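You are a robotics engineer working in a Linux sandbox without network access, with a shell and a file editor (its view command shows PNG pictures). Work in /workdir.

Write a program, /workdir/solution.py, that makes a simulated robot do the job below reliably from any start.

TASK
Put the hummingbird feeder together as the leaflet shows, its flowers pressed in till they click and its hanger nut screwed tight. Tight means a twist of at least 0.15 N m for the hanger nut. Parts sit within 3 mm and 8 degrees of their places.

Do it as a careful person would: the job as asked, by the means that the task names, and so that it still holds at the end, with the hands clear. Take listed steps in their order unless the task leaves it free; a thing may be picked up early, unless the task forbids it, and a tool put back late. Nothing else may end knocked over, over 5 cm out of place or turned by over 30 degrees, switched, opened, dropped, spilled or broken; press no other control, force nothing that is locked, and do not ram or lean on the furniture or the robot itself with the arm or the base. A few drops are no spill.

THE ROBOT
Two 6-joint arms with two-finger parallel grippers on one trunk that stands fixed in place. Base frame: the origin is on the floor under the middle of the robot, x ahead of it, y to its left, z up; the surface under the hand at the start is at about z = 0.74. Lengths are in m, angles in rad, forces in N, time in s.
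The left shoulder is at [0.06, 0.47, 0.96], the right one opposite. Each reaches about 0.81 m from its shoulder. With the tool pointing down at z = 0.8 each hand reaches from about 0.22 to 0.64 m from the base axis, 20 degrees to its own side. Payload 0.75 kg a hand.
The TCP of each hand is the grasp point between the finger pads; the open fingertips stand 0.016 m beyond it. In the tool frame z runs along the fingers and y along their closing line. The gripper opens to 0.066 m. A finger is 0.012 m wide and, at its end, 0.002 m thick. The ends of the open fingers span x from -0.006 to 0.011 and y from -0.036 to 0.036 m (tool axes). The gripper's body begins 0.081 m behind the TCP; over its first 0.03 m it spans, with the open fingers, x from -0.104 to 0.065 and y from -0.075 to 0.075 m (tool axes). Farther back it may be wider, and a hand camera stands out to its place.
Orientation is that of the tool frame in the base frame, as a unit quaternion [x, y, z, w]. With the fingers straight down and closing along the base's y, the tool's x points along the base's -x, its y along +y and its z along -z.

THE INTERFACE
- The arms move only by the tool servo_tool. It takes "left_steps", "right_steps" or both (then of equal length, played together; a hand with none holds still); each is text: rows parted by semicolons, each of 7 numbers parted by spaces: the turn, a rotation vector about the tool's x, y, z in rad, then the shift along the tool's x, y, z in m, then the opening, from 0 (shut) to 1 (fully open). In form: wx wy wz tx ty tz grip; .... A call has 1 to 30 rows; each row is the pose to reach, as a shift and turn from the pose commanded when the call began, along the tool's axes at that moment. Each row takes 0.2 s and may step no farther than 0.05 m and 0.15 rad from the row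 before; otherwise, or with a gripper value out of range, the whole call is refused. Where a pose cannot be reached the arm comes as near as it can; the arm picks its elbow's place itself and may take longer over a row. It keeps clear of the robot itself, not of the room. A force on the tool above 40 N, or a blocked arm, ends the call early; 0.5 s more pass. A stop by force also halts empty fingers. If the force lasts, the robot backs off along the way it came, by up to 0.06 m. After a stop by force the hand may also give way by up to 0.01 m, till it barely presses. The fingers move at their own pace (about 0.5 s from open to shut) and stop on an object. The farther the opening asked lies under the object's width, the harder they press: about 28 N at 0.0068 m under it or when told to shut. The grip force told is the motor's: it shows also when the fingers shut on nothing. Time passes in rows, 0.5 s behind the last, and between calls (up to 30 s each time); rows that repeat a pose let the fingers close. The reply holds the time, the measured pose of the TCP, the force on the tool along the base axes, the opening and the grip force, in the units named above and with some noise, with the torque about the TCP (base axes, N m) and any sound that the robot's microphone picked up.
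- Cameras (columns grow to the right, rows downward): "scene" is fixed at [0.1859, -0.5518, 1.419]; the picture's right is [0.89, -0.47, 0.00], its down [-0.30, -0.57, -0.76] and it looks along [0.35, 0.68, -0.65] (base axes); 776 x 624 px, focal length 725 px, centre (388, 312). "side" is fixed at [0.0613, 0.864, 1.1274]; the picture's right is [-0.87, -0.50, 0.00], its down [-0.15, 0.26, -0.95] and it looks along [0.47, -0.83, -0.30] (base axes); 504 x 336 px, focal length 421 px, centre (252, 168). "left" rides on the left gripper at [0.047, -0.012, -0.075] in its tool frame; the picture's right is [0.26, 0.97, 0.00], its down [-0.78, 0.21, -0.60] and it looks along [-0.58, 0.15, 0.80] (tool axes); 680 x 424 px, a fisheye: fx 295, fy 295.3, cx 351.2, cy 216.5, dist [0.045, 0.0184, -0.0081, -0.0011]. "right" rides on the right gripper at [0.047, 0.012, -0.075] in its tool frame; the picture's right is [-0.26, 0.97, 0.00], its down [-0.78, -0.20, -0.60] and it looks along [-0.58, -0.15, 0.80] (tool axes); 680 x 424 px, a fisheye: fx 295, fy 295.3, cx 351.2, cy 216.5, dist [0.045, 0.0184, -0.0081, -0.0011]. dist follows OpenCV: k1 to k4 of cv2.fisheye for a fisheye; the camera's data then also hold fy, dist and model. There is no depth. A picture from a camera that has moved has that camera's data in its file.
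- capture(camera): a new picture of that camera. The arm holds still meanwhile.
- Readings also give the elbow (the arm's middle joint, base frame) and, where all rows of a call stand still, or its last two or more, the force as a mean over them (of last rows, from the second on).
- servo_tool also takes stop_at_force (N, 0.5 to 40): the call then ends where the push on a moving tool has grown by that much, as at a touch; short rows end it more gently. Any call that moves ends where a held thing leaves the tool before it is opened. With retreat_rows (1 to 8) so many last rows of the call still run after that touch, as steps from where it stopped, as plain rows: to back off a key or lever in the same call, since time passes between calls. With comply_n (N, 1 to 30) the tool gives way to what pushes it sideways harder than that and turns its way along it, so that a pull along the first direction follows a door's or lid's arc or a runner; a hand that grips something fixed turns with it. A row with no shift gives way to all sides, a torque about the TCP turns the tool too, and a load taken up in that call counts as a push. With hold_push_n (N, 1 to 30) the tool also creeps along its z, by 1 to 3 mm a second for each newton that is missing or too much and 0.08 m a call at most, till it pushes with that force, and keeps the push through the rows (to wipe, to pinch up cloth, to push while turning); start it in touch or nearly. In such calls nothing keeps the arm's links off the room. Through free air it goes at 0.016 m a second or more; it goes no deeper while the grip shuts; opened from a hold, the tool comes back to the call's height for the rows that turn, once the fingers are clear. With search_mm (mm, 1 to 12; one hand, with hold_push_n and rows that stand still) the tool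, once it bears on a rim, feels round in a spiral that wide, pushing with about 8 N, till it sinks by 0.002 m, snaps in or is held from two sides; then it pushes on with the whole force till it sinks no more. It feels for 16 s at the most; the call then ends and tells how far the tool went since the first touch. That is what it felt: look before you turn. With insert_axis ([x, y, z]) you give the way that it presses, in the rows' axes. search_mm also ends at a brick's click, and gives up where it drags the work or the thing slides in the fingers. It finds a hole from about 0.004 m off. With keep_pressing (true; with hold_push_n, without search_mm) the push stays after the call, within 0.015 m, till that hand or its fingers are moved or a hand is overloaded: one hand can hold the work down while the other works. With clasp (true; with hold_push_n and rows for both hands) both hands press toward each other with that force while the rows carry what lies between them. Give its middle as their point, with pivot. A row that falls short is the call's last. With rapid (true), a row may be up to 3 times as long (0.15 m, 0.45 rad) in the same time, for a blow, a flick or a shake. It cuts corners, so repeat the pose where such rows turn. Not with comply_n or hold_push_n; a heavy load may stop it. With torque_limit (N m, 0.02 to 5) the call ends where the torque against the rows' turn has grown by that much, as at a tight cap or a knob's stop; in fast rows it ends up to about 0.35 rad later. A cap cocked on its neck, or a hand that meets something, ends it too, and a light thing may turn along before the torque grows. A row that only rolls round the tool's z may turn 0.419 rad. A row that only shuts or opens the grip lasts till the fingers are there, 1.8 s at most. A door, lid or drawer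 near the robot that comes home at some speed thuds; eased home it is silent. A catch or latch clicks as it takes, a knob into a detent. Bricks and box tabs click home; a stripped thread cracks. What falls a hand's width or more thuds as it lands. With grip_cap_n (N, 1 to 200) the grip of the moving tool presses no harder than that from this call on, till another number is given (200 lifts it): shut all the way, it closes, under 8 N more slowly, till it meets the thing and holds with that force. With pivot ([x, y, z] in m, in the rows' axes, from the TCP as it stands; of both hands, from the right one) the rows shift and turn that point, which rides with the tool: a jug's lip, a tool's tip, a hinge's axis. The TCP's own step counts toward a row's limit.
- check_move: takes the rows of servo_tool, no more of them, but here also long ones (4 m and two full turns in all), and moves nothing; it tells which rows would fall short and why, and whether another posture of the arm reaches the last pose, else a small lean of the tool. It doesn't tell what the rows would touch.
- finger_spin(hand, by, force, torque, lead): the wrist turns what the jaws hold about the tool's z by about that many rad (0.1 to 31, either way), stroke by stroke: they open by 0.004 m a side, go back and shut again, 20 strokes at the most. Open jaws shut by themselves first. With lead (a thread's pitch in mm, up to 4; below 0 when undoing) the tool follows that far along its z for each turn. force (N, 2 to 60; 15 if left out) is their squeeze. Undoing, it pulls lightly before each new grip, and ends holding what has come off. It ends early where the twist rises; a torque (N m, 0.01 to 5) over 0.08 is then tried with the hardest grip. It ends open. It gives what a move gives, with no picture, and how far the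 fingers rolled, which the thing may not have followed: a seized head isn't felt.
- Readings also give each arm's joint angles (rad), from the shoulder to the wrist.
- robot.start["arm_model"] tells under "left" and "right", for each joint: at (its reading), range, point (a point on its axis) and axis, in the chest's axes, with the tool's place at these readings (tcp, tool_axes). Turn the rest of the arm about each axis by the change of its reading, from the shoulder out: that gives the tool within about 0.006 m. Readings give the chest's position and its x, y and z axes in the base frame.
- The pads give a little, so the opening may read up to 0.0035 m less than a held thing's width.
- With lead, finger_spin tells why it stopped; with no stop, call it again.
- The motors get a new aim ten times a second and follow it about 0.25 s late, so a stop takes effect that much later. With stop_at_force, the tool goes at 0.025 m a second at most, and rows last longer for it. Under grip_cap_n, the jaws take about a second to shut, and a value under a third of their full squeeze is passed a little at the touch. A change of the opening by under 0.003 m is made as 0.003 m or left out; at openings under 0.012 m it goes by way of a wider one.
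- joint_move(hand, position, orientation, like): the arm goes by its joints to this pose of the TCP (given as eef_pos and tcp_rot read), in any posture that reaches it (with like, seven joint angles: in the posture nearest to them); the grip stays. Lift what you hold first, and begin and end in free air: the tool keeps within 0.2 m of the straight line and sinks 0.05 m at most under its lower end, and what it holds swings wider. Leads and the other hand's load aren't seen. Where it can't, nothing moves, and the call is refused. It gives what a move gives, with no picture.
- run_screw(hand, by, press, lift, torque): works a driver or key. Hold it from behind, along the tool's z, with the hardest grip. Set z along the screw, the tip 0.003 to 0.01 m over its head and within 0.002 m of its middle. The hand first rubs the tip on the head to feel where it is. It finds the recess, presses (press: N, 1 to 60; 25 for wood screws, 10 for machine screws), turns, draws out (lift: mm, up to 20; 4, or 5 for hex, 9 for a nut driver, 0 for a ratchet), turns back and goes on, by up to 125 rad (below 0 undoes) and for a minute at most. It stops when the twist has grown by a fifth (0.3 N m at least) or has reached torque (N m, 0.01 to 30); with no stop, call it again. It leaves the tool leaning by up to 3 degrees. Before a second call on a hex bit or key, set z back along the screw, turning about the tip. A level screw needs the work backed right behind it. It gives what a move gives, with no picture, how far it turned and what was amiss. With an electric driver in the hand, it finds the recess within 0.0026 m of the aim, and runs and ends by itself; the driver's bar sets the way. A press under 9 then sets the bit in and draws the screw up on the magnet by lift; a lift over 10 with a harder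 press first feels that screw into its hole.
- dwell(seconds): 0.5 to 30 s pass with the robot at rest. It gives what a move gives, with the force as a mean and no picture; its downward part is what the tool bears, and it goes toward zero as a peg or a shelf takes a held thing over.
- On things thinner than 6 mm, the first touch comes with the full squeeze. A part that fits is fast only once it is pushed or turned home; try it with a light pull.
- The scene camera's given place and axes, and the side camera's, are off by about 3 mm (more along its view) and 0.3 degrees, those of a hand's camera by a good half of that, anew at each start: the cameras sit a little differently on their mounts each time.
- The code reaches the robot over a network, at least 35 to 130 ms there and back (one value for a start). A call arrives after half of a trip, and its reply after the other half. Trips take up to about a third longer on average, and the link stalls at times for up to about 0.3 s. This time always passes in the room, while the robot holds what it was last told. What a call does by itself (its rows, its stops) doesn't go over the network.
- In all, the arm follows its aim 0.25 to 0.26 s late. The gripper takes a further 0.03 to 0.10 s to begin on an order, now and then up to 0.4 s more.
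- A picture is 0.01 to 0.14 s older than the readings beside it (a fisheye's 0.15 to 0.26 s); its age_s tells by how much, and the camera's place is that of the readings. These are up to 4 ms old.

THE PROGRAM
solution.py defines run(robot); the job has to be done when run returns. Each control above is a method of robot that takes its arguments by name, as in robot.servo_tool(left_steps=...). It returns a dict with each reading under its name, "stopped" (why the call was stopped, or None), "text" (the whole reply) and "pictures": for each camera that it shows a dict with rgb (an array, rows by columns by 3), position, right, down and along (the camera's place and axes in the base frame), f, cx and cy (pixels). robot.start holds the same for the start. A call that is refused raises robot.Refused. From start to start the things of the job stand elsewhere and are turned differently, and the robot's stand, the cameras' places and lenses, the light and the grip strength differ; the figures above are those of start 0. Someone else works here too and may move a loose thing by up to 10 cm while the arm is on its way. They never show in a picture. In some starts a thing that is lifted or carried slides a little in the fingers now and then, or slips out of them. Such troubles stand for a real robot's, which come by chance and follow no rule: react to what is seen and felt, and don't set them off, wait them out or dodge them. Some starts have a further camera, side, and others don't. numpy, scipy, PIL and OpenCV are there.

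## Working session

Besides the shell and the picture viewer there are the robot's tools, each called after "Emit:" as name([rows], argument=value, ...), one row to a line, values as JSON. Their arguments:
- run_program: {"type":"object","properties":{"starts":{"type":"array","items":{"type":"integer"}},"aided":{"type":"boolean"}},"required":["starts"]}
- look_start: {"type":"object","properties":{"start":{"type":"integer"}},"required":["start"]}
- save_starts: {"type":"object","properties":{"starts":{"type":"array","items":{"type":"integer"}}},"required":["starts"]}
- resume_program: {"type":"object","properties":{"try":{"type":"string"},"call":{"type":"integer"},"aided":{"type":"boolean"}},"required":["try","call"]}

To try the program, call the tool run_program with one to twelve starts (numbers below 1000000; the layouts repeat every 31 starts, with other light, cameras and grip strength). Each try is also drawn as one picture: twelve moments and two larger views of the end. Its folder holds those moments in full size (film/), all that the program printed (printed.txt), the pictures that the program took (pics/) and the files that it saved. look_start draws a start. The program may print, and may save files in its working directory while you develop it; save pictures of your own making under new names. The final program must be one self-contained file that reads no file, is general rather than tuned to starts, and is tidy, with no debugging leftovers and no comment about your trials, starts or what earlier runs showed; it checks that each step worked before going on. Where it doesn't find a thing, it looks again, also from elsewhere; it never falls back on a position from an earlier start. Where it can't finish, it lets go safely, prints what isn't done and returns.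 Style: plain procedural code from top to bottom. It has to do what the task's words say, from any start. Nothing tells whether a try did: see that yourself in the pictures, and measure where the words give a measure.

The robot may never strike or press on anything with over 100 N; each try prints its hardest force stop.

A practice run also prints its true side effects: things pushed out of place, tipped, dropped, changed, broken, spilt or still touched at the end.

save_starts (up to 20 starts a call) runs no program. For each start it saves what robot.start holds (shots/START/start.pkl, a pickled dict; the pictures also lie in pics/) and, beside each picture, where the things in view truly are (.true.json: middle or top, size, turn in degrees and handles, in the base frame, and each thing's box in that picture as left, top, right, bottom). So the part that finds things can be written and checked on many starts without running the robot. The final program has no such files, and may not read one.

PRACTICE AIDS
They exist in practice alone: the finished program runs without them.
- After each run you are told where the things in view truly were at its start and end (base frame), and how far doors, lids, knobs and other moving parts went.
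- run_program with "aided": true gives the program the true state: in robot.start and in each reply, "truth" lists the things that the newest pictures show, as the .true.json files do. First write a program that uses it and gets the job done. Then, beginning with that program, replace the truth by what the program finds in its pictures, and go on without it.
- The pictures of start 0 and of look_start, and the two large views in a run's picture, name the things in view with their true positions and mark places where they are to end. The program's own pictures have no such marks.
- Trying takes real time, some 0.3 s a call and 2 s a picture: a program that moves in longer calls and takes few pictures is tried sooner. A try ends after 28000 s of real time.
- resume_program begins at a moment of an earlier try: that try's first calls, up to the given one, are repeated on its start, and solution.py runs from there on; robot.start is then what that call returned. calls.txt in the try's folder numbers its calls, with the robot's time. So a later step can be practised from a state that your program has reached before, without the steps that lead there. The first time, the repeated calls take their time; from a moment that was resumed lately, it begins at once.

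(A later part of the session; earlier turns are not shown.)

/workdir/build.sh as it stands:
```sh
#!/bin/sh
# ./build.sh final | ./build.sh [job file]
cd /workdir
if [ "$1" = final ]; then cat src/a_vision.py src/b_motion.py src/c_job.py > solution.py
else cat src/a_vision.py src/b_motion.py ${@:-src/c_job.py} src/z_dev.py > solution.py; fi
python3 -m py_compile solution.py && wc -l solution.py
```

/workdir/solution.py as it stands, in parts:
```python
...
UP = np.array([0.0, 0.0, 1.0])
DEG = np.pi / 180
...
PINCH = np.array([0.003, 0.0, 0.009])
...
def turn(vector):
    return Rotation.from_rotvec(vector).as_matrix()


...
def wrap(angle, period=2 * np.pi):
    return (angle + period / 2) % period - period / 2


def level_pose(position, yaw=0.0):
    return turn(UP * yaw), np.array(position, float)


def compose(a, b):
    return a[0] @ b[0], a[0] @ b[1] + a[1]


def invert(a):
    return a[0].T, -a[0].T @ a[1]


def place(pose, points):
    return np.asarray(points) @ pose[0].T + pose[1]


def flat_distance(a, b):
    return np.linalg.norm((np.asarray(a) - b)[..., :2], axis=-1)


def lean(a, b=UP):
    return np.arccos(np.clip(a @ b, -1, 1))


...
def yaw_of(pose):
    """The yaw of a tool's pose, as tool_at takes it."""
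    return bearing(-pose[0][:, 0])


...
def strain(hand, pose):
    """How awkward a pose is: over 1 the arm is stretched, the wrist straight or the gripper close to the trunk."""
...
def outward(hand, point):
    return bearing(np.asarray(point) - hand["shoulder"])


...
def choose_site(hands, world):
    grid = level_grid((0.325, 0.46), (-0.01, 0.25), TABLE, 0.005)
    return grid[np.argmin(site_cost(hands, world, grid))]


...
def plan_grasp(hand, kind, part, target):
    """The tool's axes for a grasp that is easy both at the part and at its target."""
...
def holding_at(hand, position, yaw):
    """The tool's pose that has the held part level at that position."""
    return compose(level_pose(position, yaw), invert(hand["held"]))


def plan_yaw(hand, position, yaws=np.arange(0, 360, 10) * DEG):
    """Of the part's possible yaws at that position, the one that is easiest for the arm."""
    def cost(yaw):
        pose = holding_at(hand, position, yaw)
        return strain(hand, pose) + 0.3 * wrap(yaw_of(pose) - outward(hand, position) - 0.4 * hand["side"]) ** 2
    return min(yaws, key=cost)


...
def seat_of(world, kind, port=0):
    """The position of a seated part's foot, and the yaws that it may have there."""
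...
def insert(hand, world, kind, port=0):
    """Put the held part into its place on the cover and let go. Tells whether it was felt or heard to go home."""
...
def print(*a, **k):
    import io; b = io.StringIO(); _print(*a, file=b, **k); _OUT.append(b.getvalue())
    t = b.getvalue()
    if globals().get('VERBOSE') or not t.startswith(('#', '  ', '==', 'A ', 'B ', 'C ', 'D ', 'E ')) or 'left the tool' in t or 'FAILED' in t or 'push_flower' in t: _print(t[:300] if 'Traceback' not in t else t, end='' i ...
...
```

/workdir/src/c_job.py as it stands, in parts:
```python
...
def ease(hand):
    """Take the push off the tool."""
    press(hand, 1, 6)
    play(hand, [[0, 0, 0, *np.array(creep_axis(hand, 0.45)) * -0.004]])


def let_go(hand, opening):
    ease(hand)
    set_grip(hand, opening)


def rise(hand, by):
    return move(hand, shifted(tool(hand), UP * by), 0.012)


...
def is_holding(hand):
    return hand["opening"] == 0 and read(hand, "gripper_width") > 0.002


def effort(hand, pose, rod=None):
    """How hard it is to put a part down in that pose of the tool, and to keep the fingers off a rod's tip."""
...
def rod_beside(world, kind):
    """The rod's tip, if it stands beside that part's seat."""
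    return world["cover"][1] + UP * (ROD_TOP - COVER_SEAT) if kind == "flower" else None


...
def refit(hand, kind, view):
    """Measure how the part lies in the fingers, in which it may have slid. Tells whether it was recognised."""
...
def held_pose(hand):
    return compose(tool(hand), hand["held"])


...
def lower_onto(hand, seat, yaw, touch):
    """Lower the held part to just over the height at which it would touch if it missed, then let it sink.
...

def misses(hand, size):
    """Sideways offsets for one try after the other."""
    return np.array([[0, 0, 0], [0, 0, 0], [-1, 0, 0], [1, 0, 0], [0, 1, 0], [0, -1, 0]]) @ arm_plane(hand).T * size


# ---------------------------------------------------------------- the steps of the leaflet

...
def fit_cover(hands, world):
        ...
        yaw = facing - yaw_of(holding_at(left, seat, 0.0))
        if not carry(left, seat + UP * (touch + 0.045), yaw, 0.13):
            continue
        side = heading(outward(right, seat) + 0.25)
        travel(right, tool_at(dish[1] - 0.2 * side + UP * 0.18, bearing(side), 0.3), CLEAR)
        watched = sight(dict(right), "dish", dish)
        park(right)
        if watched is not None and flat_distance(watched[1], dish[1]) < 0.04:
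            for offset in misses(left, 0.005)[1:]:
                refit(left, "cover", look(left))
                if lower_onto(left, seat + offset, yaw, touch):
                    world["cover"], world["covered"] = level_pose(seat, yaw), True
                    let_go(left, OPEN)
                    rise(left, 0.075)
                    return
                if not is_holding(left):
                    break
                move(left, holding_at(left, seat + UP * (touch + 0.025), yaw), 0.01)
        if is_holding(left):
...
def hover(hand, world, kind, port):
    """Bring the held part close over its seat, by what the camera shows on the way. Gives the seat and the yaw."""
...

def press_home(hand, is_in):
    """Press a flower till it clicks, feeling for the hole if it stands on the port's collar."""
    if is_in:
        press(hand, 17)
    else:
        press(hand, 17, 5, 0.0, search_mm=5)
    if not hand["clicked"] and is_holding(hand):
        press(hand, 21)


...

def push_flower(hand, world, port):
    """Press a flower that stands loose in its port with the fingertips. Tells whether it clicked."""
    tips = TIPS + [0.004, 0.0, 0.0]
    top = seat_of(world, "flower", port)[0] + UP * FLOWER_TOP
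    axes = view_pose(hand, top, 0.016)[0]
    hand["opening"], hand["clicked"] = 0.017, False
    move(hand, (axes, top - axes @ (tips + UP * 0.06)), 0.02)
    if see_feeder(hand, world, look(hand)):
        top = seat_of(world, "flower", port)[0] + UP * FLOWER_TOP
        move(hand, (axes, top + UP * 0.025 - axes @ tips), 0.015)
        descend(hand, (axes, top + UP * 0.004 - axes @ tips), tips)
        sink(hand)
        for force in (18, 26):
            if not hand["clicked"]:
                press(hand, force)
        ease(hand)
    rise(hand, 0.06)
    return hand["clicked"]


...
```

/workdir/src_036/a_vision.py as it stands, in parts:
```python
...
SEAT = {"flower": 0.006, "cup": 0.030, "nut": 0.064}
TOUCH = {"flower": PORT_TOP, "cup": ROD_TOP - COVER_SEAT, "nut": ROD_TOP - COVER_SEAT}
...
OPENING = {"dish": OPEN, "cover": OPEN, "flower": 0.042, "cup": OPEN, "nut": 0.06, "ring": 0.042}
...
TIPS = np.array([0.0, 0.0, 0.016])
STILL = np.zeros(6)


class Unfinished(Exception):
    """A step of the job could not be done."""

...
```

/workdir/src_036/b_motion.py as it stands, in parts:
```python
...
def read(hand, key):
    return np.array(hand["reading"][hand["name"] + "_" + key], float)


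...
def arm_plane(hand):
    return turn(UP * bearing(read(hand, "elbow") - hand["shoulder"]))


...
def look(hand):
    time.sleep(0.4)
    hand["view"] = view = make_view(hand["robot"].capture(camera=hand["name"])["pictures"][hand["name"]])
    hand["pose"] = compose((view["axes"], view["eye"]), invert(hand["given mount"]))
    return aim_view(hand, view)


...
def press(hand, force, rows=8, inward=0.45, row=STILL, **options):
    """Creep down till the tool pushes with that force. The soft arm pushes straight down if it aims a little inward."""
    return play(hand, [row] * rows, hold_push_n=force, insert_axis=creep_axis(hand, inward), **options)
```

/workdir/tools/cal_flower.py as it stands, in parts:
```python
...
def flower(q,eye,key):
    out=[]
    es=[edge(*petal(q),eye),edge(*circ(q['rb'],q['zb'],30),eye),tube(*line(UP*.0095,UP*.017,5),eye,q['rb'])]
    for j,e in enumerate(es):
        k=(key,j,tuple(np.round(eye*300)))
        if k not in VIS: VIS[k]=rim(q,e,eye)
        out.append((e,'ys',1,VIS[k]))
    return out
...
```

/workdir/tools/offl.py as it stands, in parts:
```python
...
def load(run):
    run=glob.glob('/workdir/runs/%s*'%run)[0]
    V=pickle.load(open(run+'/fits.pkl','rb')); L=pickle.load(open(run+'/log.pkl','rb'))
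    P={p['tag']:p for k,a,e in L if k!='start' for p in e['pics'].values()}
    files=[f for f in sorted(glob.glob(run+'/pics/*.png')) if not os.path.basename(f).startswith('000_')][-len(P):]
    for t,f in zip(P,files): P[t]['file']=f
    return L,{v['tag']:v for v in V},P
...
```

```bash
cd /workdir; ./build.sh final; cat > tools/plan.py <<'E'
# planned hand, tilt, strain and rod gap for each flower over all layouts
import sys,json,glob,time,numpy as np
sys.path.insert(0,'/workdir'); import solution as S
from solution import *
rng=np.random.default_rng(0); rows=[]
def gap(pose,rod,w):
    x,y,z=place(invert(pose),rod); f=np.array([.009,0,.002+w/2])+np.array([.21,.36,.4])*(.016-z)
    return np.linalg.norm(np.maximum(0,[x,-x,abs(y)]-f))
for n in range(31):
    T={}
    for f in glob.glob('shots/%d/pics/*.true.json'%n):
        for t in json.load(open(f))['things']: T.setdefault(t['name'],{})[tuple(t['centre'])]=t
    g=lambda k:list(T[k].values())[0]
    hands=[dict(name=nm,side=s,shoulder=np.array([.06,.47*s,.96])) for nm,s in (('left',1),('right',-1))]
    P=lambda t:level_pose([*t['centre'][:2],.74],t['yaw']*DEG)
    world={k:P(g(v)) for k,v in dict(holder='flower holder',cup='ant moat cup',nut='hanger nut',cover='feeder cover').items()}
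    site=choose_site(hands,world)
    for rep in range(2):
        world['cover']=level_pose(site+UP*.027,rng.uniform(0,7))
        fl=sorted([place(world['holder'],[k*.047,0,.009]) for k in range(-2,3)],key=lambda p:-p[1])
        ports=sorted(range(5),key=lambda p:-flat_distance(seat_of(world,'flower',p)[0],hands[1]['shoulder']))
        for p,f in zip(ports,fl):
            seat,yaws=seat_of(world,'flower',p); target=seat+UP*.0225; part=(world['holder'][0]@turn(UP*-18*DEG),f)
            hand=min(hands,key=lambda h:flat_distance(np.array([f,target]),h['shoulder']).max())
            t0=time.time(); axes=plan_grasp(hand,world,'flower',part,target); dt=time.time()-t0
            pose=(axes,f+UP*.0225-axes@PINCH); hand['held']=compose(invert(pose),part); rod=rod_beside(world,'flower')
            yaw=plan_yaw(hand,seat,yaws,rod); q=holding_at(hand,seat,yaw)
            q0=holding_at(hand,seat,plan_yaw(hand,seat,yaws))
            rows.append((n,p,hand['side'],lean(-axes[:,2])/DEG,strain(hand,pose),strain(hand,q),gap(q,rod,.023)*1e3,gap(q,rod,.042)*1e3,wrap(yaw_of(q)-outward(hand,seat))/DEG*hand['side'],wrap(yaw_of(pose)-outward(hand,f))/DEG*hand['side'],gap(q0,rod,.023)*1e3,site[1]*1e3))
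R=np.array(rows); np.set_printoptions(precision=1,suppress=True,linewidth=200)
print(dt); print('n port side tilt s_pick s_put gap gapopen yaw_put yaw_pick gap_old site_y')
print(np.percentile(R,[0,2,10,50,90,98,100],axis=0))
print(R[np.argsort(R[:,6])[:6]]); print(R[np.argsort(-R[:,4]-R[:,5])[:8]])
E
python3 tools/plan.py
```

```text
1264 solution.py
0.0854332447052002
n port side tilt s_pick s_put gap gapopen yaw_put yaw_pick gap_old site_y
[[  0.    0.   -1.    0.    0.    0.    8.8   4.4 -18.5 -60.    8.8   0. ]
 [  0.    0.   -1.    2.5   0.    0.   11.    7.4 -13.8 -50.   11.    0. ]
 [  3.    0.   -1.    5.    0.    0.   14.3   9.5   3.7   0.   14.3   0. ]
 [ 15.    2.   -1.   10.    0.    0.   21.2  14.1  20.1  20.   21.2  40. ]
 [ 27.    4.    1.   22.5   0.1   0.1  39.1  39.1  38.7  60.   39.1 120. ]
 [ 30.    4.    1.   27.5   0.2   0.2  45.6  45.2  61.8  60.   45.6 150. ]
 [ 30.    4.    1.   32.5   0.3   0.7  52.1  52.1  76.7  60.   52.1 150. ]]
[[ 20.    2.   -1.   22.5   0.    0.4   8.8   8.8  19.1  50.    8.8  80. ]
 [ 23.    4.   -1.   25.    0.    0.5   9.1   9.1  24.2  60.    9.1  85. ]
 [  2.    1.    1.   17.5   0.1   0.   10.   10.   50.7  20.   10.   70. ]
 [ 23.    3.   -1.   22.5   0.3   0.7  10.2  10.2 -14.1  30.   10.2  85. ]
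 [ 25.    1.    1.   25.    0.1   0.   10.7  10.7  67.1 -10.   10.7  90. ]
 [ 25.    4.    1.   25.    0.1   0.   10.7  10.7  63.6 -10.   10.7  90. ]]
[[ 23.    3.   -1.   22.5   0.3   0.7  10.2  10.2 -14.1  30.   10.2  85. ]
 [ 11.    3.   -1.   17.5   0.    0.6  11.2  11.2 -12.8  40.   11.2  70. ]
 [ 23.    4.   -1.   25.    0.    0.5   9.1   9.1  24.2  60.    9.1  85. ]
 [  1.    0.   -1.   22.5   0.3   0.2  12.   12.   25.8  40.   12.   65. ]
 [  7.    3.    1.   27.5   0.3   0.1  51.3  51.2  52.3  20.   51.3 130. ]
 [ 20.    0.   -1.   20.    0.2   0.3  19.    9.5  15.5  10.   19.   80. ]
 [  7.    4.   -1.   15.    0.3   0.1  48.7  48.7  26.8  40.   48.7 130. ]
 [  5.    0.    1.   20.    0.2   0.1  14.9  14.9  30.7  20.   14.9 120. ]]
```

```bash
cd /workdir; cat tools/tries.py | head -20; grep -h -E "hover|lowered" runs/03[35]_start*/dev.txt runs/036_start19/dev.txt | grep -A1 -E "ERR (cup|nut)" | cut -c1-150 | grep -v '^--' | head -60
```

```text
# every lowering of a flower: estimated end offset, true end offset
import sys,pickle,glob,re,numpy as np
from scipy.spatial.transform import Rotation as R
np.set_printoptions(precision=1,suppress=True,linewidth=220)
runs=sorted(sum([glob.glob('runs/%s*'%r) for r in sys.argv[1:]],[]))
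def true_off(L,i):
    k,a,e=L[i]; h='left' if 'left_steps' in a else 'right'; p=np.array(e[h+'_eef_pos']); T=e.get('truth') or []
    sh=np.array([.06,.47*(1 if h=='left' else -1),.96]); el=np.array(e[h+'_elbow'])-sh; A=R.from_rotvec([0,0,np.arctan2(el[1],el[0])]).as_matrix()
    c=[t for t in T if t['name']=='feeder cover']; f=sorted([t for t in T if t['name']=='flower port'],key=lambda t:np.linalg.norm(np.array(t['centre'])-p))
    c,f=c[0],f[0]; an=np.radians(c['yaw']-18+72*np.arange(5)); P=np.array(c['centre'])+.0548*np.stack([np.cos(an),np.sin(an),0*an],1)
    q=P[np.argmin(np.linalg.norm(P-f['centre'],axis=1))]
    return h,((np.array(f['centre'])-q)@A)[:2]*1e3,f['foot_top_z'][0]*1e3,f['tilt'],p@A*1e3
rows=[]
for run in runs:
    L=pickle.load(open(run+'/log.pkl','rb')); n=0; out=[]
    for l in open(run+'/dev.txt'):
        if 'reach flower' in l: n=0
        m=re.match(r'#(\d+) +lowered flower (\w+) end \[(.*)\]',l)
        if m:
            i=int(m.group(1)); est=np.array(m.group(3).split(),float); j=i
#307  hover est [-1.3 -1.1 65.6] tilt 0.5 true [ 0.  0. 64.] tilt 1 ERR cup [-1.3 -1.1  1.6]
#319  lowered cup True end [-0.1 -1.2  0.8]
#352  hover est [ 4.3  0.9 36.8] tilt 0.3 true [ 5.8  1.7 36. ] tilt 0 ERR nut [-1.6 -0.8  0.8]
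#367  lowered nut True end [-0.5 -1.7  0.6]
#305  hover est [ 3.4 -2.2 55.6] tilt 1.0 true [ 3.5 -1.  54. ] tilt 1 ERR cup [-0.1 -1.2  1.6]
#320  lowered cup True end [-1.7  0.6  1.3]
#351  hover est [ 3.  -5.6 18.4] tilt 1.3 true [ 3.  -5.3 17. ] tilt 2 ERR nut [-0.  -0.3  1.4]
#358  lowered nut True end [ 3.5 -0.7  1. ]
#327  hover est [ 5.   0.  70.9] tilt 0.5 true [ 4.1  0.4 70. ] tilt 0 ERR cup [ 0.9 -0.4  0.9]
#341  lowered cup True end [-2.9  0.4  1.7]
#376  hover est [ 3.8  0.8 35. ] tilt 0.4 true [ 1.5  1.7 34. ] tilt 2 ERR nut [ 2.3 -0.9  1. ]
#392  lowered nut True end [2.1 0.1 0.4]
#292  hover est [ 0.6 -3.2 66.3] tilt 0.4 true [ 0.2 -3.2 65. ] tilt 0 ERR cup [ 0.4 -0.1  1.3]
#300  lowered cup True end [0.7 0.1 1.7]
#326  hover est [ 4.2 -1.7 30.6] tilt 0.5 true [ 3.5 -0.7 30. ] tilt 1 ERR nut [ 0.7 -1.   0.6]
#332  lowered nut True end [-0.6 -1.8  1. ]
#289  hover est [ 2.1 -2.9 65. ] tilt 0.1 true [ 1.8 -3.6 64. ] tilt 0 ERR cup [0.2 0.7 1. ]
#304  lowered cup True end [ 2.8 -0.9  1.6]
#327  hover est [ 3.  -0.2 32.5] tilt 0.5 true [ 3.2 -1.7 31. ] tilt 1 ERR nut [-0.2  1.5  1.5]
#339  lowered nut True end [-0.2  1.1  1.3]
#394  hover est [ 1.6  2.6 50.6] tilt 1.1 true [ 1.9  3.  49. ] tilt 2 ERR cup [-0.3 -0.4  1.6]
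#410  lowered cup True end [ 0.1 -1.6  0.1]
#452  hover est [-0.7 -0.2 21. ] tilt 1.2 true [-0.8  1.8 21. ] tilt 0 ERR nut [ 0.1 -2.   0. ]
#466  lowered nut True end [ 1.7 -1.  -0.4]
#318  hover est [ 0.7  4.2 67.2] tilt 0.9 true [ 1.5  5.6 66. ] tilt 1 ERR cup [-0.8 -1.4  1.2]
#326  lowered cup True end [ 0.6 -0.8  1.4]
#350  hover est [ 5.2  1.  23. ] tilt 0.9 true [ 6.3  0.9 22. ] tilt 1 ERR nut [-1.1  0.1  1. ]
#359  lowered nut True end [2.3 2.  1.3]
#305  hover est [ 0.5  2.9 49.9] tilt 1.8 true [-0.3  3.1 48. ] tilt 2 ERR cup [ 0.8 -0.3  1.9]
#310  lowered cup True end [ 0.3 -1.3  1.7]
#339  hover est [ 0.6  0.  21.4] tilt 1.0 true [ 1.3 -0.5 21. ] tilt 1 ERR nut [-0.7  0.5  0.4]
#352  lowered nut True end [1.  0.7 0.8]
#321  hover est [ 0.5 -2.3 66.3] tilt 0.1 true [ 1.8 -1.3 65. ] tilt 0 ERR cup [-1.3 -0.9  1.3]
#329  lowered cup True end [0.1 1.2 1.8]
#355  hover est [ 3.  -1.7 24.5] tilt 0.6 true [ 5.4 -1.6 23. ] tilt 1 ERR nut [-2.4 -0.1  1.5]
#366  lowered nut True end [-1.   0.9  2.2]
#298  hover est [ 2.7 -2.9 67.3] tilt 0.4 true [ 2.6 -3.2 66. ] tilt 1 ERR cup [0.1 0.3 1.3]
#311  lowered cup True end [-1.3  1.7  1.9]
#337  hover est [ 3.4 -1.1 23.5] tilt 0.5 true [ 2.7 -0.9 24. ] tilt 1 ERR nut [ 0.7 -0.2 -0.5]
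#344  lowered nut True end [ 1.6 -0.1  0.3]
#311  hover est [-0.4 -0.4 66. ] tilt 0.4 true [-0.3  0.9 65. ] tilt 1 ERR cup [-0.  -1.3  1. ]
#318  lowered cup True end [0.2 0.6 0.8]
#344  hover est [ 2.8 -1.7 24.8] tilt 0.9 true [ 2.6 -1.1 24. ] tilt 1 ERR nut [ 0.2 -0.6  0.8]
#351  lowered nut True end [ 2.4 -0.7  0.1]
#316  hover est [ 3.1  0.9 71.5] tilt 1.2 true [ 5.  1. 70.] tilt 1 ERR cup [-1.9 -0.1  1.5]
#324  lowered cup True end [-0.1 -1.7  1.2]
#348  hover est [-0.2 -0.5 33.3] tilt 0.2 true [ 0.9  0.5 31. ] tilt 0 ERR nut [-1.1 -0.9  2.3]
#352  lowered nut False end [ 1.7 -0.3  8.6]
#357  hover est [ 1.6  0.9 34.5] tilt 0.5 true [ 2.7  1.4 33. ] tilt 1 ERR nut [-1.1 -0.5  1.5]
#367  lowered nut False end [ 1.9 -0.3  8. ]
#372  hover est [ 2.3 -2.1 33.4] tilt 0.5 true [ 2.2  0.  32. ] tilt 1 ERR nut [ 0.1 -2.1  1.4]
#381  lowered nut True end [ 0.3 -1.5  1.4]
#305  hover est [ 6.1 -2.9 68. ] tilt 0.9 true [ 5.  -2.6 67. ] tilt 1 ERR cup [ 1.1 -0.3  1. ]
#313  lowered cup True end [-1.3 -1.2  0.3]
#338  hover est [ 2.6 -2.4 21.3] tilt 1.0 true [ 2.7 -1.  21. ] tilt 1 ERR nut [-0.1 -1.4  0.3]
#347  lowered nut True end [ 1.1 -0.   0.1]
```

```bash
cd /workdir; python3 - <<'E'
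p='src/c_job.py'; s=open(p).read()
a=s.index('def misses(hand, size):'); b=s.index('# ---------------------------------------------------------------- the steps of the leaflet')
s=s[:a]+s[b:]
s=s.replace('''            for offset in misses(left, 0.005)[1:]:
                refit(left, "cover", look(left))
                if lower_onto(left, seat + offset, yaw, touch):''','''            for offset in RETRIES * 0.005:
                refit(left, "cover", look(left))
                if lower_onto(left, seat + arm_plane(left) @ offset, yaw, touch):''')
a=s.index('def press_home(hand, is_in):'); b=s.index('def push_flower(')
s=s[:a]+'''def press_home(hand, **options):
    """Press the held flower. Tells whether it clicked."""
    press(hand, 17, **options)
    if not hand["clicked"] and is_holding(hand):
        press(hand, 21)
    return hand["clicked"]


def insert(hand, world, kind, port=0):
    """Put the held part into its place on the cover and let go. Tells whether it was felt or heard to go home.

    The arm drifts outward as it sinks, so it aims that much short. In the last tries a flower feels for its hole.
    """
    touch, drift = TOUCH[kind] - SEAT[kind], np.array([0.0012, 0.0, 0.0])
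    for attempt, offset in enumerate(RETRIES[[0, 0, 0, 1, 2, 3, 4, 0, 0]] * 0.002):
        found = hover(hand, world, kind, port)
        if found is None:
            return False
        seat, yaw = found
        hand["clicked"] = False
        is_in = lower_onto(hand, seat + arm_plane(hand) @ (offset - drift), yaw, touch)
        drift += np.clip((held_pose(hand)[1] - seat) @ arm_plane(hand) - offset, -0.003, 0.003) * [0.6, 0.6, 0.0]
        if kind == "flower" and is_in:
            press_home(hand)
        elif kind == "flower" and attempt > 6 and is_holding(hand):
            is_in = press_home(hand, rows=5, inward=0.0, search_mm=5)
        if is_in or not is_holding(hand):
            let_go(hand, OPENING[kind])
            rise(hand, 0.05)
            return hand["clicked"] if kind == "flower" else is_in
        ease(hand)
        rise(hand, 0.02)
    raise Unfinished(f"the {kind} would not go into its place")


'''+s[b:]
open(p,'w').write(s)
p='src/a_vision.py'; s=open(p).read()
s=s.replace('''STILL = np.zeros(6)
''','''STILL = np.zeros(6)

# Where to aim after a miss: outward and to the left in the arm's plane.
RETRIES = np.array([[0, 0, 0], [-1, 0, 0], [0, 1, 0], [0, -1, 0], [1, 0, 0]])
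''')
open(p,'w').write(s)
E
grep -n "misses" src/*.py
./build.sh
```

```text
src/a_vision.py:37:# The cover's height on the dish. Over the cover: where a part is seated, and where it touches if it misses.
1386 solution.py
```

Emit:
run_program(starts=[18,20], aided=true)

```text
start 18: the program ran to its end; ended at 821 s after 564 calls; force stops 0; side effects: none; picture: runs/040_start18/film.png
truly, at the start (base frame, m): feeder dish middle [0.524, 0.061, 0.789], turned -78.0 degrees; feeder cover middle [0.464, 0.345, 0.755], turned -109.0 degrees; ant moat cup middle [0.581, -0.11, 0.754], turned -105.0 degrees; flower port middle [0.375, -0.024, 0.761], turned -88.0 degrees; flower port middle [0.377, -0.071, 0.761], turned -88.0 degrees; flower port middle [0.378, -0.118, 0.761], turned -88.0 degrees; flower port middle [0.379, -0.165, 0.761], turned -88.0 degrees; flower port middle [0.38, -0.212, 0.761], turned -88.0 degrees; hanger nut middle [0.561, -0.189, 0.766], turned -55.0 degrees; flower holder middle [0.378, -0.118, 0.749], turned -88.0 degrees
truly, at the end (base frame, m): feeder dish middle [0.3, 0.14, 0.789], turned -99.0 degrees; feeder cover middle [0.3, 0.14, 0.782], turned 176.0 degrees; ant moat cup middle [0.3, 0.14, 0.811], turned -86.0 degrees; flower port middle [0.352, 0.153, 0.784], turned -114.0 degrees; flower port middle [0.328, 0.094, 0.784], turned -111.0 degrees; flower port middle [0.304, 0.194, 0.784], turned -36.0 degrees; flower port middle [0.25, 0.161, 0.784], turned -36.0 degrees; flower port middle [0.265, 0.099, 0.784], turned -39.0 degrees; hanger nut middle [0.3, 0.14, 0.852], turned -35.0 degrees; flower holder middle [0.377, -0.113, 0.749], turned -89.0 degrees
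#143 push_flower True
PROBE start rel 70 dish -96
PROBE  0.34/69/-96 0.50/69/-97 0.46/66/-97 0.54/64/-97
The feeder is put together.
END rel 64 dish -99

start 20: the program ran to its end; ended at 786 s after 528 calls; force stops 0; side effects: none; picture: runs/040_start20/film.png
truly, at the start (base frame, m): feeder dish middle [0.459, 0.119, 0.789], turned -72.0 degrees; feeder cover middle [0.475, 0.349, 0.755], turned -92.0 degrees; ant moat cup middle [0.531, -0.158, 0.754], turned -85.0 degrees; flower port middle [0.43, -0.035, 0.761], turned -86.0 degrees; flower port middle [0.434, -0.081, 0.761], turned -86.0 degrees; flower port middle [0.437, -0.128, 0.761], turned -86.0 degrees; flower port middle [0.441, -0.175, 0.761], turned -86.0 degrees; flower port middle [0.445, -0.222, 0.761], turned -86.0 degrees; hanger nut middle [0.623, -0.192, 0.766], turned -73.0 degrees; flower holder middle [0.437, -0.128, 0.749], turned -86.0 degrees
truly, at the end (base frame, m): feeder dish middle [0.317, 0.089, 0.789], turned -83.0 degrees; feeder cover middle [0.317, 0.089, 0.782], turned -128.0 degrees; ant moat cup middle [0.316, 0.089, 0.811], turned -47.0 degrees; flower port middle [0.335, 0.14, 0.784], turned -57.0 degrees; flower port middle [0.371, 0.087, 0.784], turned -125.0 degrees; flower port middle [0.274, 0.122, 0.784], turned -130.0 degrees; flower port middle [0.332, 0.037, 0.784], turned -57.0 degrees; flower port middle [0.272, 0.059, 0.784], turned -56.0 degrees; hanger nut middle [0.317, 0.089, 0.852], turned -130.0 degrees; flower holder middle [0.436, -0.127, 0.749], turned -86.0 degrees
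PROBE start rel -38 dish -79
PROBE  0.36/-39/-79 0.48/-40/-79 0.47/-43/-79 0.46/-45/-79 0.46/-46/-80 0.51/-46/-82
The feeder is put together.
END rel -47 dish -83
```

```bash
cd /workdir; grep -E "reach flower|hover|lowered|push_flower|snap|seated|out of reach|stopped" runs/040_start18/dev.txt | cut -c1-200 | head -70; echo; grep -E "reach flower|hover|lowered|push_flower|snap|seated|out of reach" runs/040_start20/dev.txt | cut -c1-200 | head -60
```

```text
#63  hover est [  2.4   3.1 115.3] tilt 2.8 true [  1.9   2.4 109. ] tilt 3 ERR cover [0.6 0.7 6.3]
#73  lowered cover True end [-2.8  0.8  0.7]
#97  reach flower tilt 10 [ 3.4 -0.3  7.9] sc 0.75
#105  hover est [ 2.  -1.8 31.5] tilt 0.4 true [ 0.9 -2.5 30. ] tilt 5 ERR flower [1.2 0.7 1.5]
#119  lowered flower True end [ 1.7 -0.5  0.5]
   seated? flower 1 True 0.85
   [140 servo_tool] heard: snap
#143 push_flower True
#158  reach flower tilt 32 [1.9 1.5 7.6] sc 0.56
#166  hover est [-2.9 -5.6 30.9] tilt 4.8 true [-2.6 -2.7 28. ] tilt 4 ERR flower [-0.2 -2.9  2.9]
#171  lowered flower False end [0.7 0.1 5.8]
#176  hover est [ 5.8  1.4 32. ] tilt 4.8 true [ 5.   2.8 31. ] tilt 0 ERR flower [ 0.8 -1.4  1. ]
#183  lowered flower True end [0.2 0.7 2.2]
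   [184 servo_tool] heard: snap
#200  reach flower tilt 18 [3.1 1.4 9.2] sc 0.63 0.23
#208  hover est [-2.6 -3.6 32.7] tilt 6.0 true [-3.2 -2.2 31. ] tilt 3 ERR flower [ 0.6 -1.4  1.7]
#221  lowered flower False end [0.5 0.2 7.4]
#226  hover est [ 7.   0.3 32.7] tilt 5.6 true [ 3.3 -3.6 33. ] tilt 3 ERR flower [ 3.6  3.9 -0.3]
#232  lowered flower True end [ 2.1  0.3 -0.5]
   [233 servo_tool] heard: snap
#253  reach flower tilt 20 [3.8 0.9 7. ] sc 0.66
#261  hover est [ 1.3 -0.9 32.8] tilt 0.3 true [ 1.3 -1.8 32. ] tilt 2 ERR flower [-0.1  1.   0.8]
#268  lowered flower True end [2.5 0.5 0.3]
   [269 servo_tool] heard: snap
#284  reach flower tilt 15 [2.7 0.7 9.9] sc 0.65
#292  hover est [ 2.5  2.1 31.8] tilt 0.2 true [ 0.8  2.5 32. ] tilt 1 ERR flower [ 1.7 -0.4 -0.2]
#300  lowered flower True end [ 2.9  0.  -0.7]
   [301 servo_tool] heard: snap
   seated? flower 0 True 0.88
   seated? flower 1 True 0.88 0.88
   seated? flower 2 True 0.88 0.88 0.92
   seated? flower 3 True 0.88 0.88 0.92 0.91
   seated? flower 4 True 0.88 0.88 0.92 0.91 0.82
#331  hover est [ 0.3  0.3 54.1] tilt 0.7 true [-1.7  1.5 53. ] tilt 1 ERR cup [ 1.9 -1.2  1.1]
#337  lowered cup True end [ 2.9 -1.5  1. ]
#365  hover est [-1.3  1.9 16.4] tilt 1.3 true [-1.6  1.5 15. ] tilt 2 ERR nut [0.4 0.4 1.4]
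#370  lowered nut True end [0.9 0.1 1.3]
   [531 servo_tool] stopped in row 6 (left hand): the torque grew by the amount asked; the commanded pose is now the measured one
   [533 servo_tool] stopped in row 8 (left hand): the torque grew by the amount asked; the commanded pose is now the measured one

#60  hover est [ -0.6   4.6 104.8] tilt 3.6 true [-0.8  4.2 97. ] tilt 3 ERR cover [0.2 0.5 7.8]
#68  lowered cover True end [-3.2 -0.2 -0.5]
#89  reach flower tilt 23 [ 2.5 -0.7  8.6] sc 0.62 0.15
#97  hover est [ 1.7 -2.9 30.8] tilt 0.2 true [ 1.2 -2.8 30. ] tilt 2 ERR flower [ 0.6 -0.1  0.8]
#103  lowered flower True end [ 0.2 -0.8 -0. ]
   [104 servo_tool] heard: snap
#120  reach flower tilt 30 [4.4 1.  9.3] sc 0.68
#128  hover est [ 1.8 -2.2 32.1] tilt 0.9 true [ 1.3 -2.8 30. ] tilt 5 ERR flower [0.5 0.7 2.1]
#136  lowered flower True end [0.9 0.7 0.2]
   [137 servo_tool] heard: snap
#154  reach flower tilt 23 [3.2 0.1 7.9] sc 0.69
#162  hover est [ 2.6 -2.1 32.7] tilt 0.5 true [ 3.  -3.6 31. ] tilt 2 ERR flower [-0.4  1.5  1.7]
#168  lowered flower False end [ 4.7 -0.7  9.3]
#173  hover est [ 2.8 -2.6 35.3] tilt 0.4 true [ 0.2 -3.9 33. ] tilt 2 ERR flower [2.6 1.2 2.3]
#180  lowered flower True end [2.5 1.1 2.2]
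   [181 servo_tool] heard: snap
#197  reach flower tilt 12 [ 3.4 -0.8  8.4] sc 0.73
#205  hover est [ 3.8  0.7 34.8] tilt 0.4 true [ 3.  -0.8 33. ] tilt 4 ERR flower [0.7 1.5 1.8]
#214  lowered flower True end [2.5 0.  1.5]
   [215 servo_tool] heard: snap
#231  reach flower tilt 8 [3.8 0.8 7.5] sc 0.84
#239  hover est [ 1.7  0.8 33.4] tilt 0.5 true [ 1.3  0.6 32. ] tilt 1 ERR flower [0.4 0.2 1.4]
#245  lowered flower True end [0.8 0.3 1.7]
   [246 servo_tool] heard: snap
   seated? flower 0 True 0.92
   seated? flower 1 True 0.92 0.92
   seated? flower 2 True 0.92 0.92 0.92
   seated? flower 3 True 0.92 0.92 0.92 0.90
   seated? flower 4 True 0.92 0.92 0.92 0.90 0.92
#274  hover est [ 0.3  2.5 65.3] tilt 0.4 true [-0.2  3.2 64. ] tilt 0 ERR cup [ 0.5 -0.6  1.3]
#289  lowered cup True end [ 0.3 -0.6  1.9]
#314  hover est [ 4.2  1.2 22.3] tilt 1.0 true [ 2.4  2.  22. ] tilt 1 ERR nut [ 1.7 -0.8  0.3]
#325  lowered nut True end [ 0.7 -0.3  0.8]
```

View /workdir/runs/040_start18/film.png

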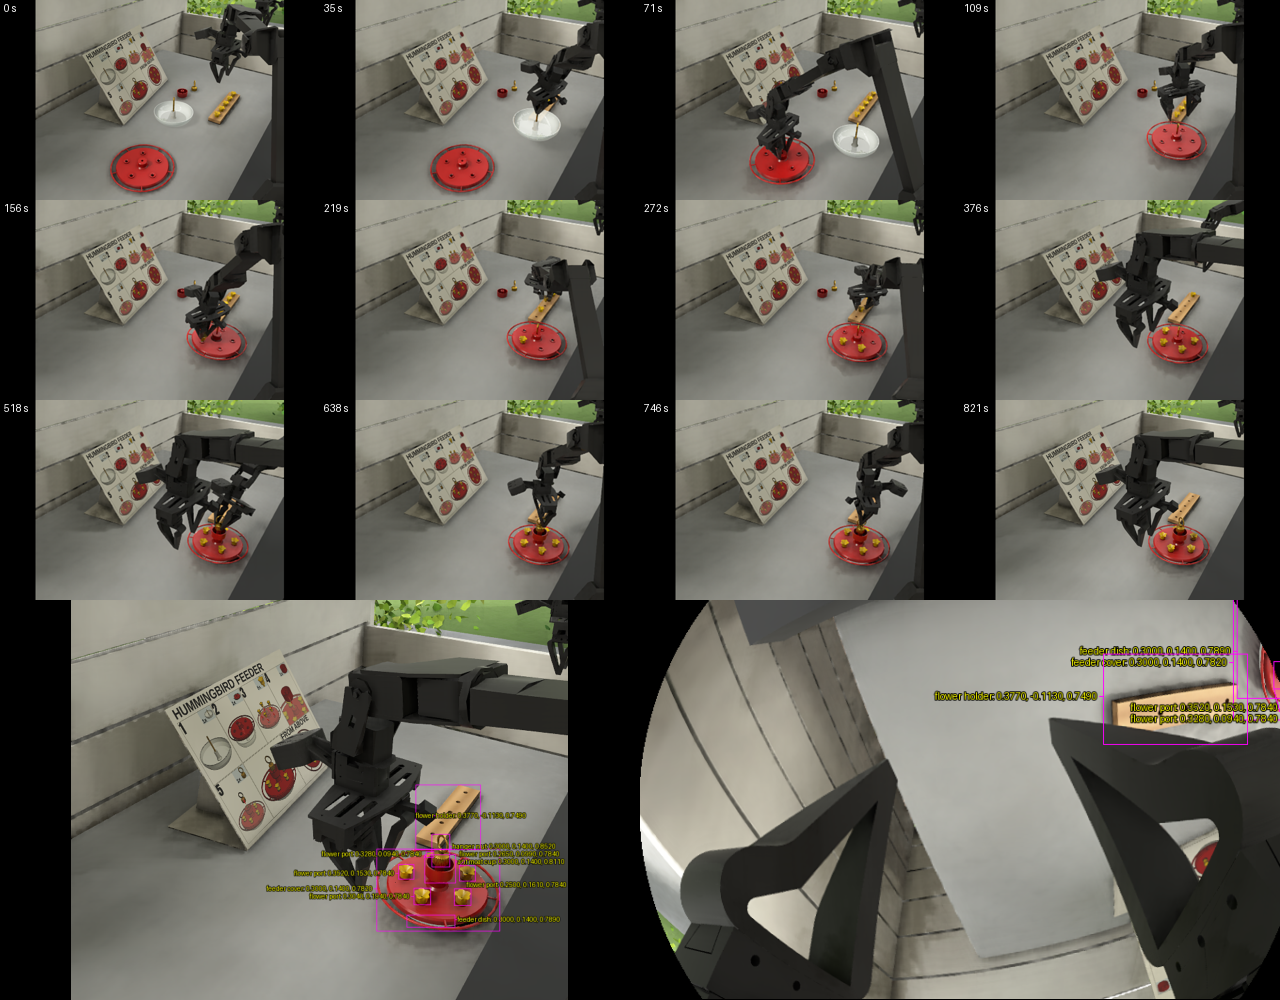

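```bash
cd /workdir; for r in runs/03[356]_start* runs/040*; do echo "$r $(grep -h -E 'PROBE' $r/dev.txt | tr '\n' ' ')"; done; grep -E "nut |roll|stopped in|PROBE" runs/040_start18/dev.txt | cut -c1-190 | tail -45
```

```text
runs/033_start6 
runs/033_start7 
runs/033_start8 
runs/033_start9 
runs/035_start10 PROBE start rel -107 dish -31 PROBE  0.17/-105/-31 0.33/-105/-31 0.39/-107/-31 0.39/-109/-31 0.51/-111/-31 
runs/035_start11 PROBE start rel -31 dish -114 PROBE  0.22/-31/-116 0.25/-32/-116 0.32/-32/-116 0.40/-32/-117 0.43/-34/-117 0.39/-34/-118 0.49/-36/-118 0.55/-38/-118 
runs/035_start12 PROBE start rel -34 dish -115 PROBE  0.29/-33/-116 0.37/-34/-116 0.43/-34/-116 0.47/-34/-116 0.47/-35/-116 0.50/-35/-116 0.54/-37/-116 
runs/035_start13 PROBE start rel -31 dish -109 PROBE  0.09/-31/-109 0.27/-31/-109 0.33/-32/-109 0.32/-32/-109 0.34/-34/-109 0.47/-36/-109 0.46/-36/-109 0.49/-37/-109 0.48/-38/-109 
runs/035_start14 PROBE start rel -52 dish -110 PROBE  0.41/-53/-112 0.47/-55/-112 0.48/-57/-112 0.48/-59/-112 0.47/-60/-112 0.52/-61/-113 
runs/035_start15 PROBE start rel -1 dish -133 PROBE  0.33/-2/-133 0.49/-4/-133 0.50/-6/-133 0.43/-7/-134 0.43/-9/-134 0.48/-10/-134 0.47/-11/-134 0.54/-13/-134 
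runs/035_start16 PROBE start rel -9 dish -106 PROBE  0.29/-10/-105 0.35/-11/-106 0.45/-13/-106 0.44/-15/-106 0.42/-17/-106 0.54/-19/-106 
runs/035_start17 PROBE start rel -55 dish -78 PROBE  0.27/-55/-78 0.36/-56/-78 0.43/-59/-78 0.46/-61/-78 0.45/-63/-78 0.46/-65/-78 0.55/-67/-78 
runs/036_start18 
runs/036_start19 PROBE start rel -44 dish -87 PROBE  0.36/-44/-87 0.46/-45/-87 0.45/-47/-87 0.51/-49/-87 
runs/040_start18 PROBE start rel 70 dish -96 PROBE  0.34/69/-96 0.50/69/-97 0.46/66/-97 0.54/64/-97 
runs/040_start20 PROBE start rel -38 dish -79 PROBE  0.36/-39/-79 0.48/-40/-79 0.47/-43/-79 0.46/-45/-79 0.46/-46/-80 0.51/-46/-82 
#346 locate nut right [ 559.5 -188.6  736.9] sc 0.84 true [ 561. -189.  740.] tilt0 lift -5.1 tilt [-1.9  1.6]
#357  reach nut tilt 30 [2.9 1.3 7.4] sc 0.73
#360  refit nut w24.2 True d[ 0.9 -0.4 -0.2] rot[-1.1 -0.  -1.9] sc 0.65 / cover 
#363  refit nut w24.2 True d[ 0.9 -0.5 -0.2] rot[-0.9 -0.  -1.6] sc 0.60 / cover 0.61
#365  refit nut w24.2 True d[ 1.3 -0.3 -0.4] rot[-1.1 -0.  -1.9] sc 0.58 / cover 0.61
#365  hover est [-1.3  1.9 16.4] tilt 1.3 true [-1.6  1.5 15. ] tilt 2 ERR nut [0.4 0.4 1.4]
#370  lowered nut True end [0.9 0.1 1.3]
== state fit_on_rodnut at call 374
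#384  nut [305.4 142.6 833.3] yaw 42/42.0 sc 0.82 true [305. 138. 831.] tilt0 rel 101 dish -59
#394   roll 3.23 j7 -1.62 z877.2 Fz 11.3 Tz 0.12 w3.1 g33
#400  nut [304.5 143.2 832.7] yaw 44/38.0 sc 0.69 true [304. 138. 831.] tilt0 rel -82 dish -60
#404   roll 3.27 j7 -1.61 z876.6 Fz 10.8 Tz 0.09 w3.1 g33
#410  nut [303.8 142.5 832.5] yaw 43/38.0 sc 0.64 true [303. 137. 830.] tilt0 rel 99 dish -61
#418   roll 3.25 j7 -1.63 z877.8 Fz 12.7 Tz 0.02 w2.7 g33
#424  nut [301.6 144.1 831.8] yaw 40/35.0 sc 0.70 true [301. 139. 830.] tilt0 rel -84 dish -61
#432   roll 3.20 j7 -1.62 z877.6 Fz 13.7 Tz 0.13 w2.7 g33
#438  nut [301.  145.6 830.9] yaw 40/37.0 sc 0.72 true [300. 140. 829.] tilt0 rel 98 dish -61
#442   roll 3.21 j7 -1.61 z876.7 Fz 12.5 Tz 0.15 w0.0 g33
#448  nut [300.9 146.  831.1] yaw 39/34.0 sc 0.69 true [301. 141. 829.] tilt0 rel -85 dish -61
#452   roll 3.18 j7 -1.62 z875.9 Fz 16.2 Tz 0.08 w2.7 g33
#458  nut [301.1 145.4 830.3] yaw 39/37.0 sc 0.70 true [301. 140. 828.] tilt0 rel 98 dish -61
#466   roll 3.19 j7 -1.62 z875.5 Fz 15.5 Tz 0.05 w2.7 g33
#472  nut [300.4 146.5 829.9] yaw 41/37.0 sc 0.67 true [300. 141. 828.] tilt0 rel -82 dish -61
#481   roll 3.22 j7 -1.62 z875.0 Fz 13.8 Tz 0.13 w2.7 g33
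#487  nut [299.6 148.3 829.6] yaw 41/37.0 sc 0.69 true [299. 143. 827.] tilt0 rel 98 dish -61
#491   roll 3.21 j7 -1.62 z874.7 Fz 13.8 Tz 0.14 w0.0 g32
#497  nut [299.9 147.8 829.2] yaw 61/33.0 sc 0.72 true [299. 143. 827.] tilt0 rel -86 dish -61
#501   roll 3.56 j7 -1.61 z874.0 Fz 14.2 Tz 0.09 w2.7 g33
#507  nut [299.3 148.2 828.5] yaw 41/37.0 sc 0.72 true [299. 143. 826.] tilt0 rel 96 dish -59
#511   roll 3.22 j7 -1.61 z873.1 Fz 21.6 Tz 0.23 w0.0 g33
#517  nut [299.7 147.1 828. ] yaw 37/33.0 sc 0.73 true [299. 142. 826.] tilt0 rel -88 dish -59
#521   roll 3.15 j7 -1.60 z872.7 Fz 22.0 Tz 0.19 w2.7 g33
#527  nut [299.8 147.4 827.5] yaw 41/38.0 sc 0.75 true [299. 142. 825.] tilt0 rel 97 dish -59
   [531 servo_tool] stopped in row 6 (left hand): the torque grew by the amount asked; the commanded pose is now the measured one
#531   roll 3.23 j7 0.62 z873.0 Fz -0.8 Tz -0.15 w0.0 g32
   [533 servo_tool] stopped in row 8 (left hand): the torque grew by the amount asked; the commanded pose is now the measured one
#533   roll 0.85 j7 0.45 z872.5 Fz -0.5 Tz -0.03 w0.0 g32
== state screw_nut at call 537
PROBE start rel 70 dish -96
#546  nut [301.4 144.9 825.8] yaw 157/154.0 sc 0.65 true [301. 139. 825.] tilt0 rel 70 dish -96
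PROBE  0.34/69/-96 0.50/69/-97 0.46/66/-97 0.54/64/-97
```

```bash
cd /workdir; ./build.sh final; cp solution.py final_041.py
```

```text
1265 solution.py
```

Emit:
run_program(starts=[114,115,116,117])

```text
start 114: the program ran to its end; ended at 797 s after 598 calls; force stops 0; side effects: none; picture: runs/041_start114/film.png
truly, at the start (base frame, m): feeder dish middle [0.479, 0.095, 0.789], turned -101.0 degrees; feeder cover middle [0.402, 0.327, 0.755], turned -83.0 degrees; ant moat cup middle [0.605, -0.048, 0.754], turned -101.0 degrees; flower port middle [0.467, -0.097, 0.761], turned -83.0 degrees; flower port middle [0.473, -0.144, 0.761], turned -83.0 degrees; flower port middle [0.479, -0.19, 0.761], turned -83.0 degrees; flower port middle [0.485, -0.237, 0.761], turned -83.0 degrees; flower port middle [0.491, -0.284, 0.761], turned -83.0 degrees; hanger nut middle [0.573, -0.23, 0.766], turned -56.0 degrees; flower holder middle [0.479, -0.19, 0.749], turned -83.0 degrees
truly, at the end (base frame, m): feeder dish middle [0.319, -0.011, 0.789], turned -125.0 degrees; feeder cover middle [0.319, -0.011, 0.782], turned -125.0 degrees; ant moat cup middle [0.32, -0.011, 0.811], turned -125.0 degrees; flower port middle [0.335, 0.041, 0.784], turned -53.0 degrees; flower port middle [0.373, -0.01, 0.784], turned -51.0 degrees; flower port middle [0.275, 0.019, 0.784], turned -54.0 degrees; flower port middle [0.337, -0.062, 0.784], turned -51.0 degrees; flower port middle [0.276, -0.044, 0.784], turned -54.0 degrees; hanger nut middle [0.319, -0.011, 0.852], turned -14.0 degrees; flower holder middle [0.471, -0.198, 0.749], turned -82.0 degrees
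The feeder is put together.

start 115: the program ran to its end; ended at 462 s after 337 calls; force stops 0; side effects: none; picture: runs/041_start115/film.png
truly, at the start (base frame, m): feeder dish middle [0.469, 0.099, 0.789], turned -114.0 degrees; feeder cover middle [0.433, 0.367, 0.755], turned -110.0 degrees; ant moat cup middle [0.589, -0.129, 0.754], turned -99.0 degrees; flower port middle [0.505, -0.102, 0.761], turned -87.0 degrees; flower port middle [0.507, -0.149, 0.761], turned -87.0 degrees; flower port middle [0.51, -0.196, 0.761], turned -87.0 degrees; flower port middle [0.512, -0.243, 0.761], turned -87.0 degrees; flower port middle [0.514, -0.29, 0.761], turned -87.0 degrees; hanger nut middle [0.58, -0.247, 0.766], turned -93.0 degrees; flower holder middle [0.51, -0.196, 0.749], turned -87.0 degrees; feeder leaflet middle [0.739, 0.014, 0.873], turned -89.0 degrees
truly, at the end (base frame, m): feeder dish middle [0.32, 0.019, 0.789], turned -134.0 degrees; feeder cover middle [0.32, 0.018, 0.782], turned -154.0 degrees; ant moat cup middle [0.589, -0.129, 0.754], turned -99.0 degrees; flower port middle [0.358, 0.056, 0.784], turned -84.0 degrees; flower port middle [0.296, 0.067, 0.784], turned -82.0 degrees; flower port middle [0.465, -0.053, 0.752], turned 149.0 degrees; flower port middle [0.367, -0.007, 0.784], turned -84.0 degrees; flower port middle [0.266, 0.011, 0.784], turned -11.0 degrees; hanger nut middle [0.58, -0.247, 0.766], turned -93.0 degrees; flower holder middle [0.504, -0.199, 0.749], turned -87.0 degrees
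Stopped: the flower could not be picked up. Not done: pressing the flowers in, fitting the moat cup, setting the nut on the rod, tightening it.

start 116: the program ran to its end; ended at 830 s after 589 calls; force stops 0; side effects: none; picture: runs/041_start116/film.png
truly, at the start (base frame, m): feeder dish middle [0.452, 0.11, 0.789], turned -93.0 degrees; feeder cover middle [0.44, 0.371, 0.755], turned -96.0 degrees; ant moat cup middle [0.536, -0.071, 0.754], turned -117.0 degrees; flower port middle [0.37, -0.063, 0.761], turned -83.0 degrees; flower port middle [0.375, -0.11, 0.761], turned -83.0 degrees; flower port middle [0.381, -0.157, 0.761], turned -83.0 degrees; flower port middle [0.386, -0.203, 0.761], turned -83.0 degrees; flower port middle [0.392, -0.25, 0.761], turned -83.0 degrees; hanger nut middle [0.533, -0.247, 0.766], turned -75.0 degrees; flower holder middle [0.381, -0.157, 0.749], turned -83.0 degrees; feeder leaflet middle [0.743, -0.025, 0.873], turned -86.0 degrees
truly, at the end (base frame, m): feeder dish middle [0.3, 0.099, 0.789], turned -107.0 degrees; feeder cover middle [0.3, 0.098, 0.782], turned -134.0 degrees; ant moat cup middle [0.3, 0.098, 0.811], turned -99.0 degrees; flower port middle [0.324, 0.147, 0.784], turned -65.0 degrees; flower port middle [0.354, 0.09, 0.784], turned -134.0 degrees; flower port middle [0.262, 0.136, 0.784], turned -133.0 degrees; flower port middle [0.309, 0.045, 0.784], turned -62.0 degrees; flower port middle [0.252, 0.073, 0.784], turned 12.0 degrees; hanger nut middle [0.3, 0.099, 0.852], turned -23.0 degrees; flower holder middle [0.38, -0.151, 0.749], turned -84.0 degrees
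The feeder is put together.

start 117: the program ran to its end; ended at 777 s after 529 calls; force stops 0; side effects: none; picture: runs/041_start117/film.png
truly, at the start (base frame, m): feeder dish middle [0.511, 0.11, 0.789], turned -95.0 degrees; feeder cover middle [0.537, 0.38, 0.755], turned -83.0 degrees; ant moat cup middle [0.528, -0.1, 0.754], turned -85.0 degrees; flower port middle [0.392, -0.039, 0.761], turned -74.0 degrees; flower port middle [0.406, -0.084, 0.761], turned -74.0 degrees; flower port middle [0.419, -0.129, 0.761], turned -74.0 degrees; flower port middle [0.432, -0.174, 0.761], turned -74.0 degrees; flower port middle [0.445, -0.219, 0.761], turned -74.0 degrees; hanger nut middle [0.54, -0.231, 0.766], turned -58.0 degrees; flower holder middle [0.419, -0.129, 0.749], turned -74.0 degrees
truly, at the end (base frame, m): feeder dish middle [0.304, 0.143, 0.789], turned -90.0 degrees; feeder cover middle [0.303, 0.143, 0.782], turned -119.0 degrees; ant moat cup middle [0.303, 0.142, 0.811], turned -35.0 degrees; flower port middle [0.314, 0.195, 0.784], turned -48.0 degrees; flower port middle [0.357, 0.149, 0.784], turned 21.0 degrees; flower port middle [0.256, 0.169, 0.784], turned -121.0 degrees; flower port middle [0.325, 0.093, 0.784], turned -44.0 degrees; flower port middle [0.263, 0.106, 0.784], turned 28.0 degrees; hanger nut middle [0.304, 0.143, 0.852], turned 19.0 degrees; flower holder middle [0.415, -0.126, 0.749], turned -74.0 degrees
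The feeder is put together.
```

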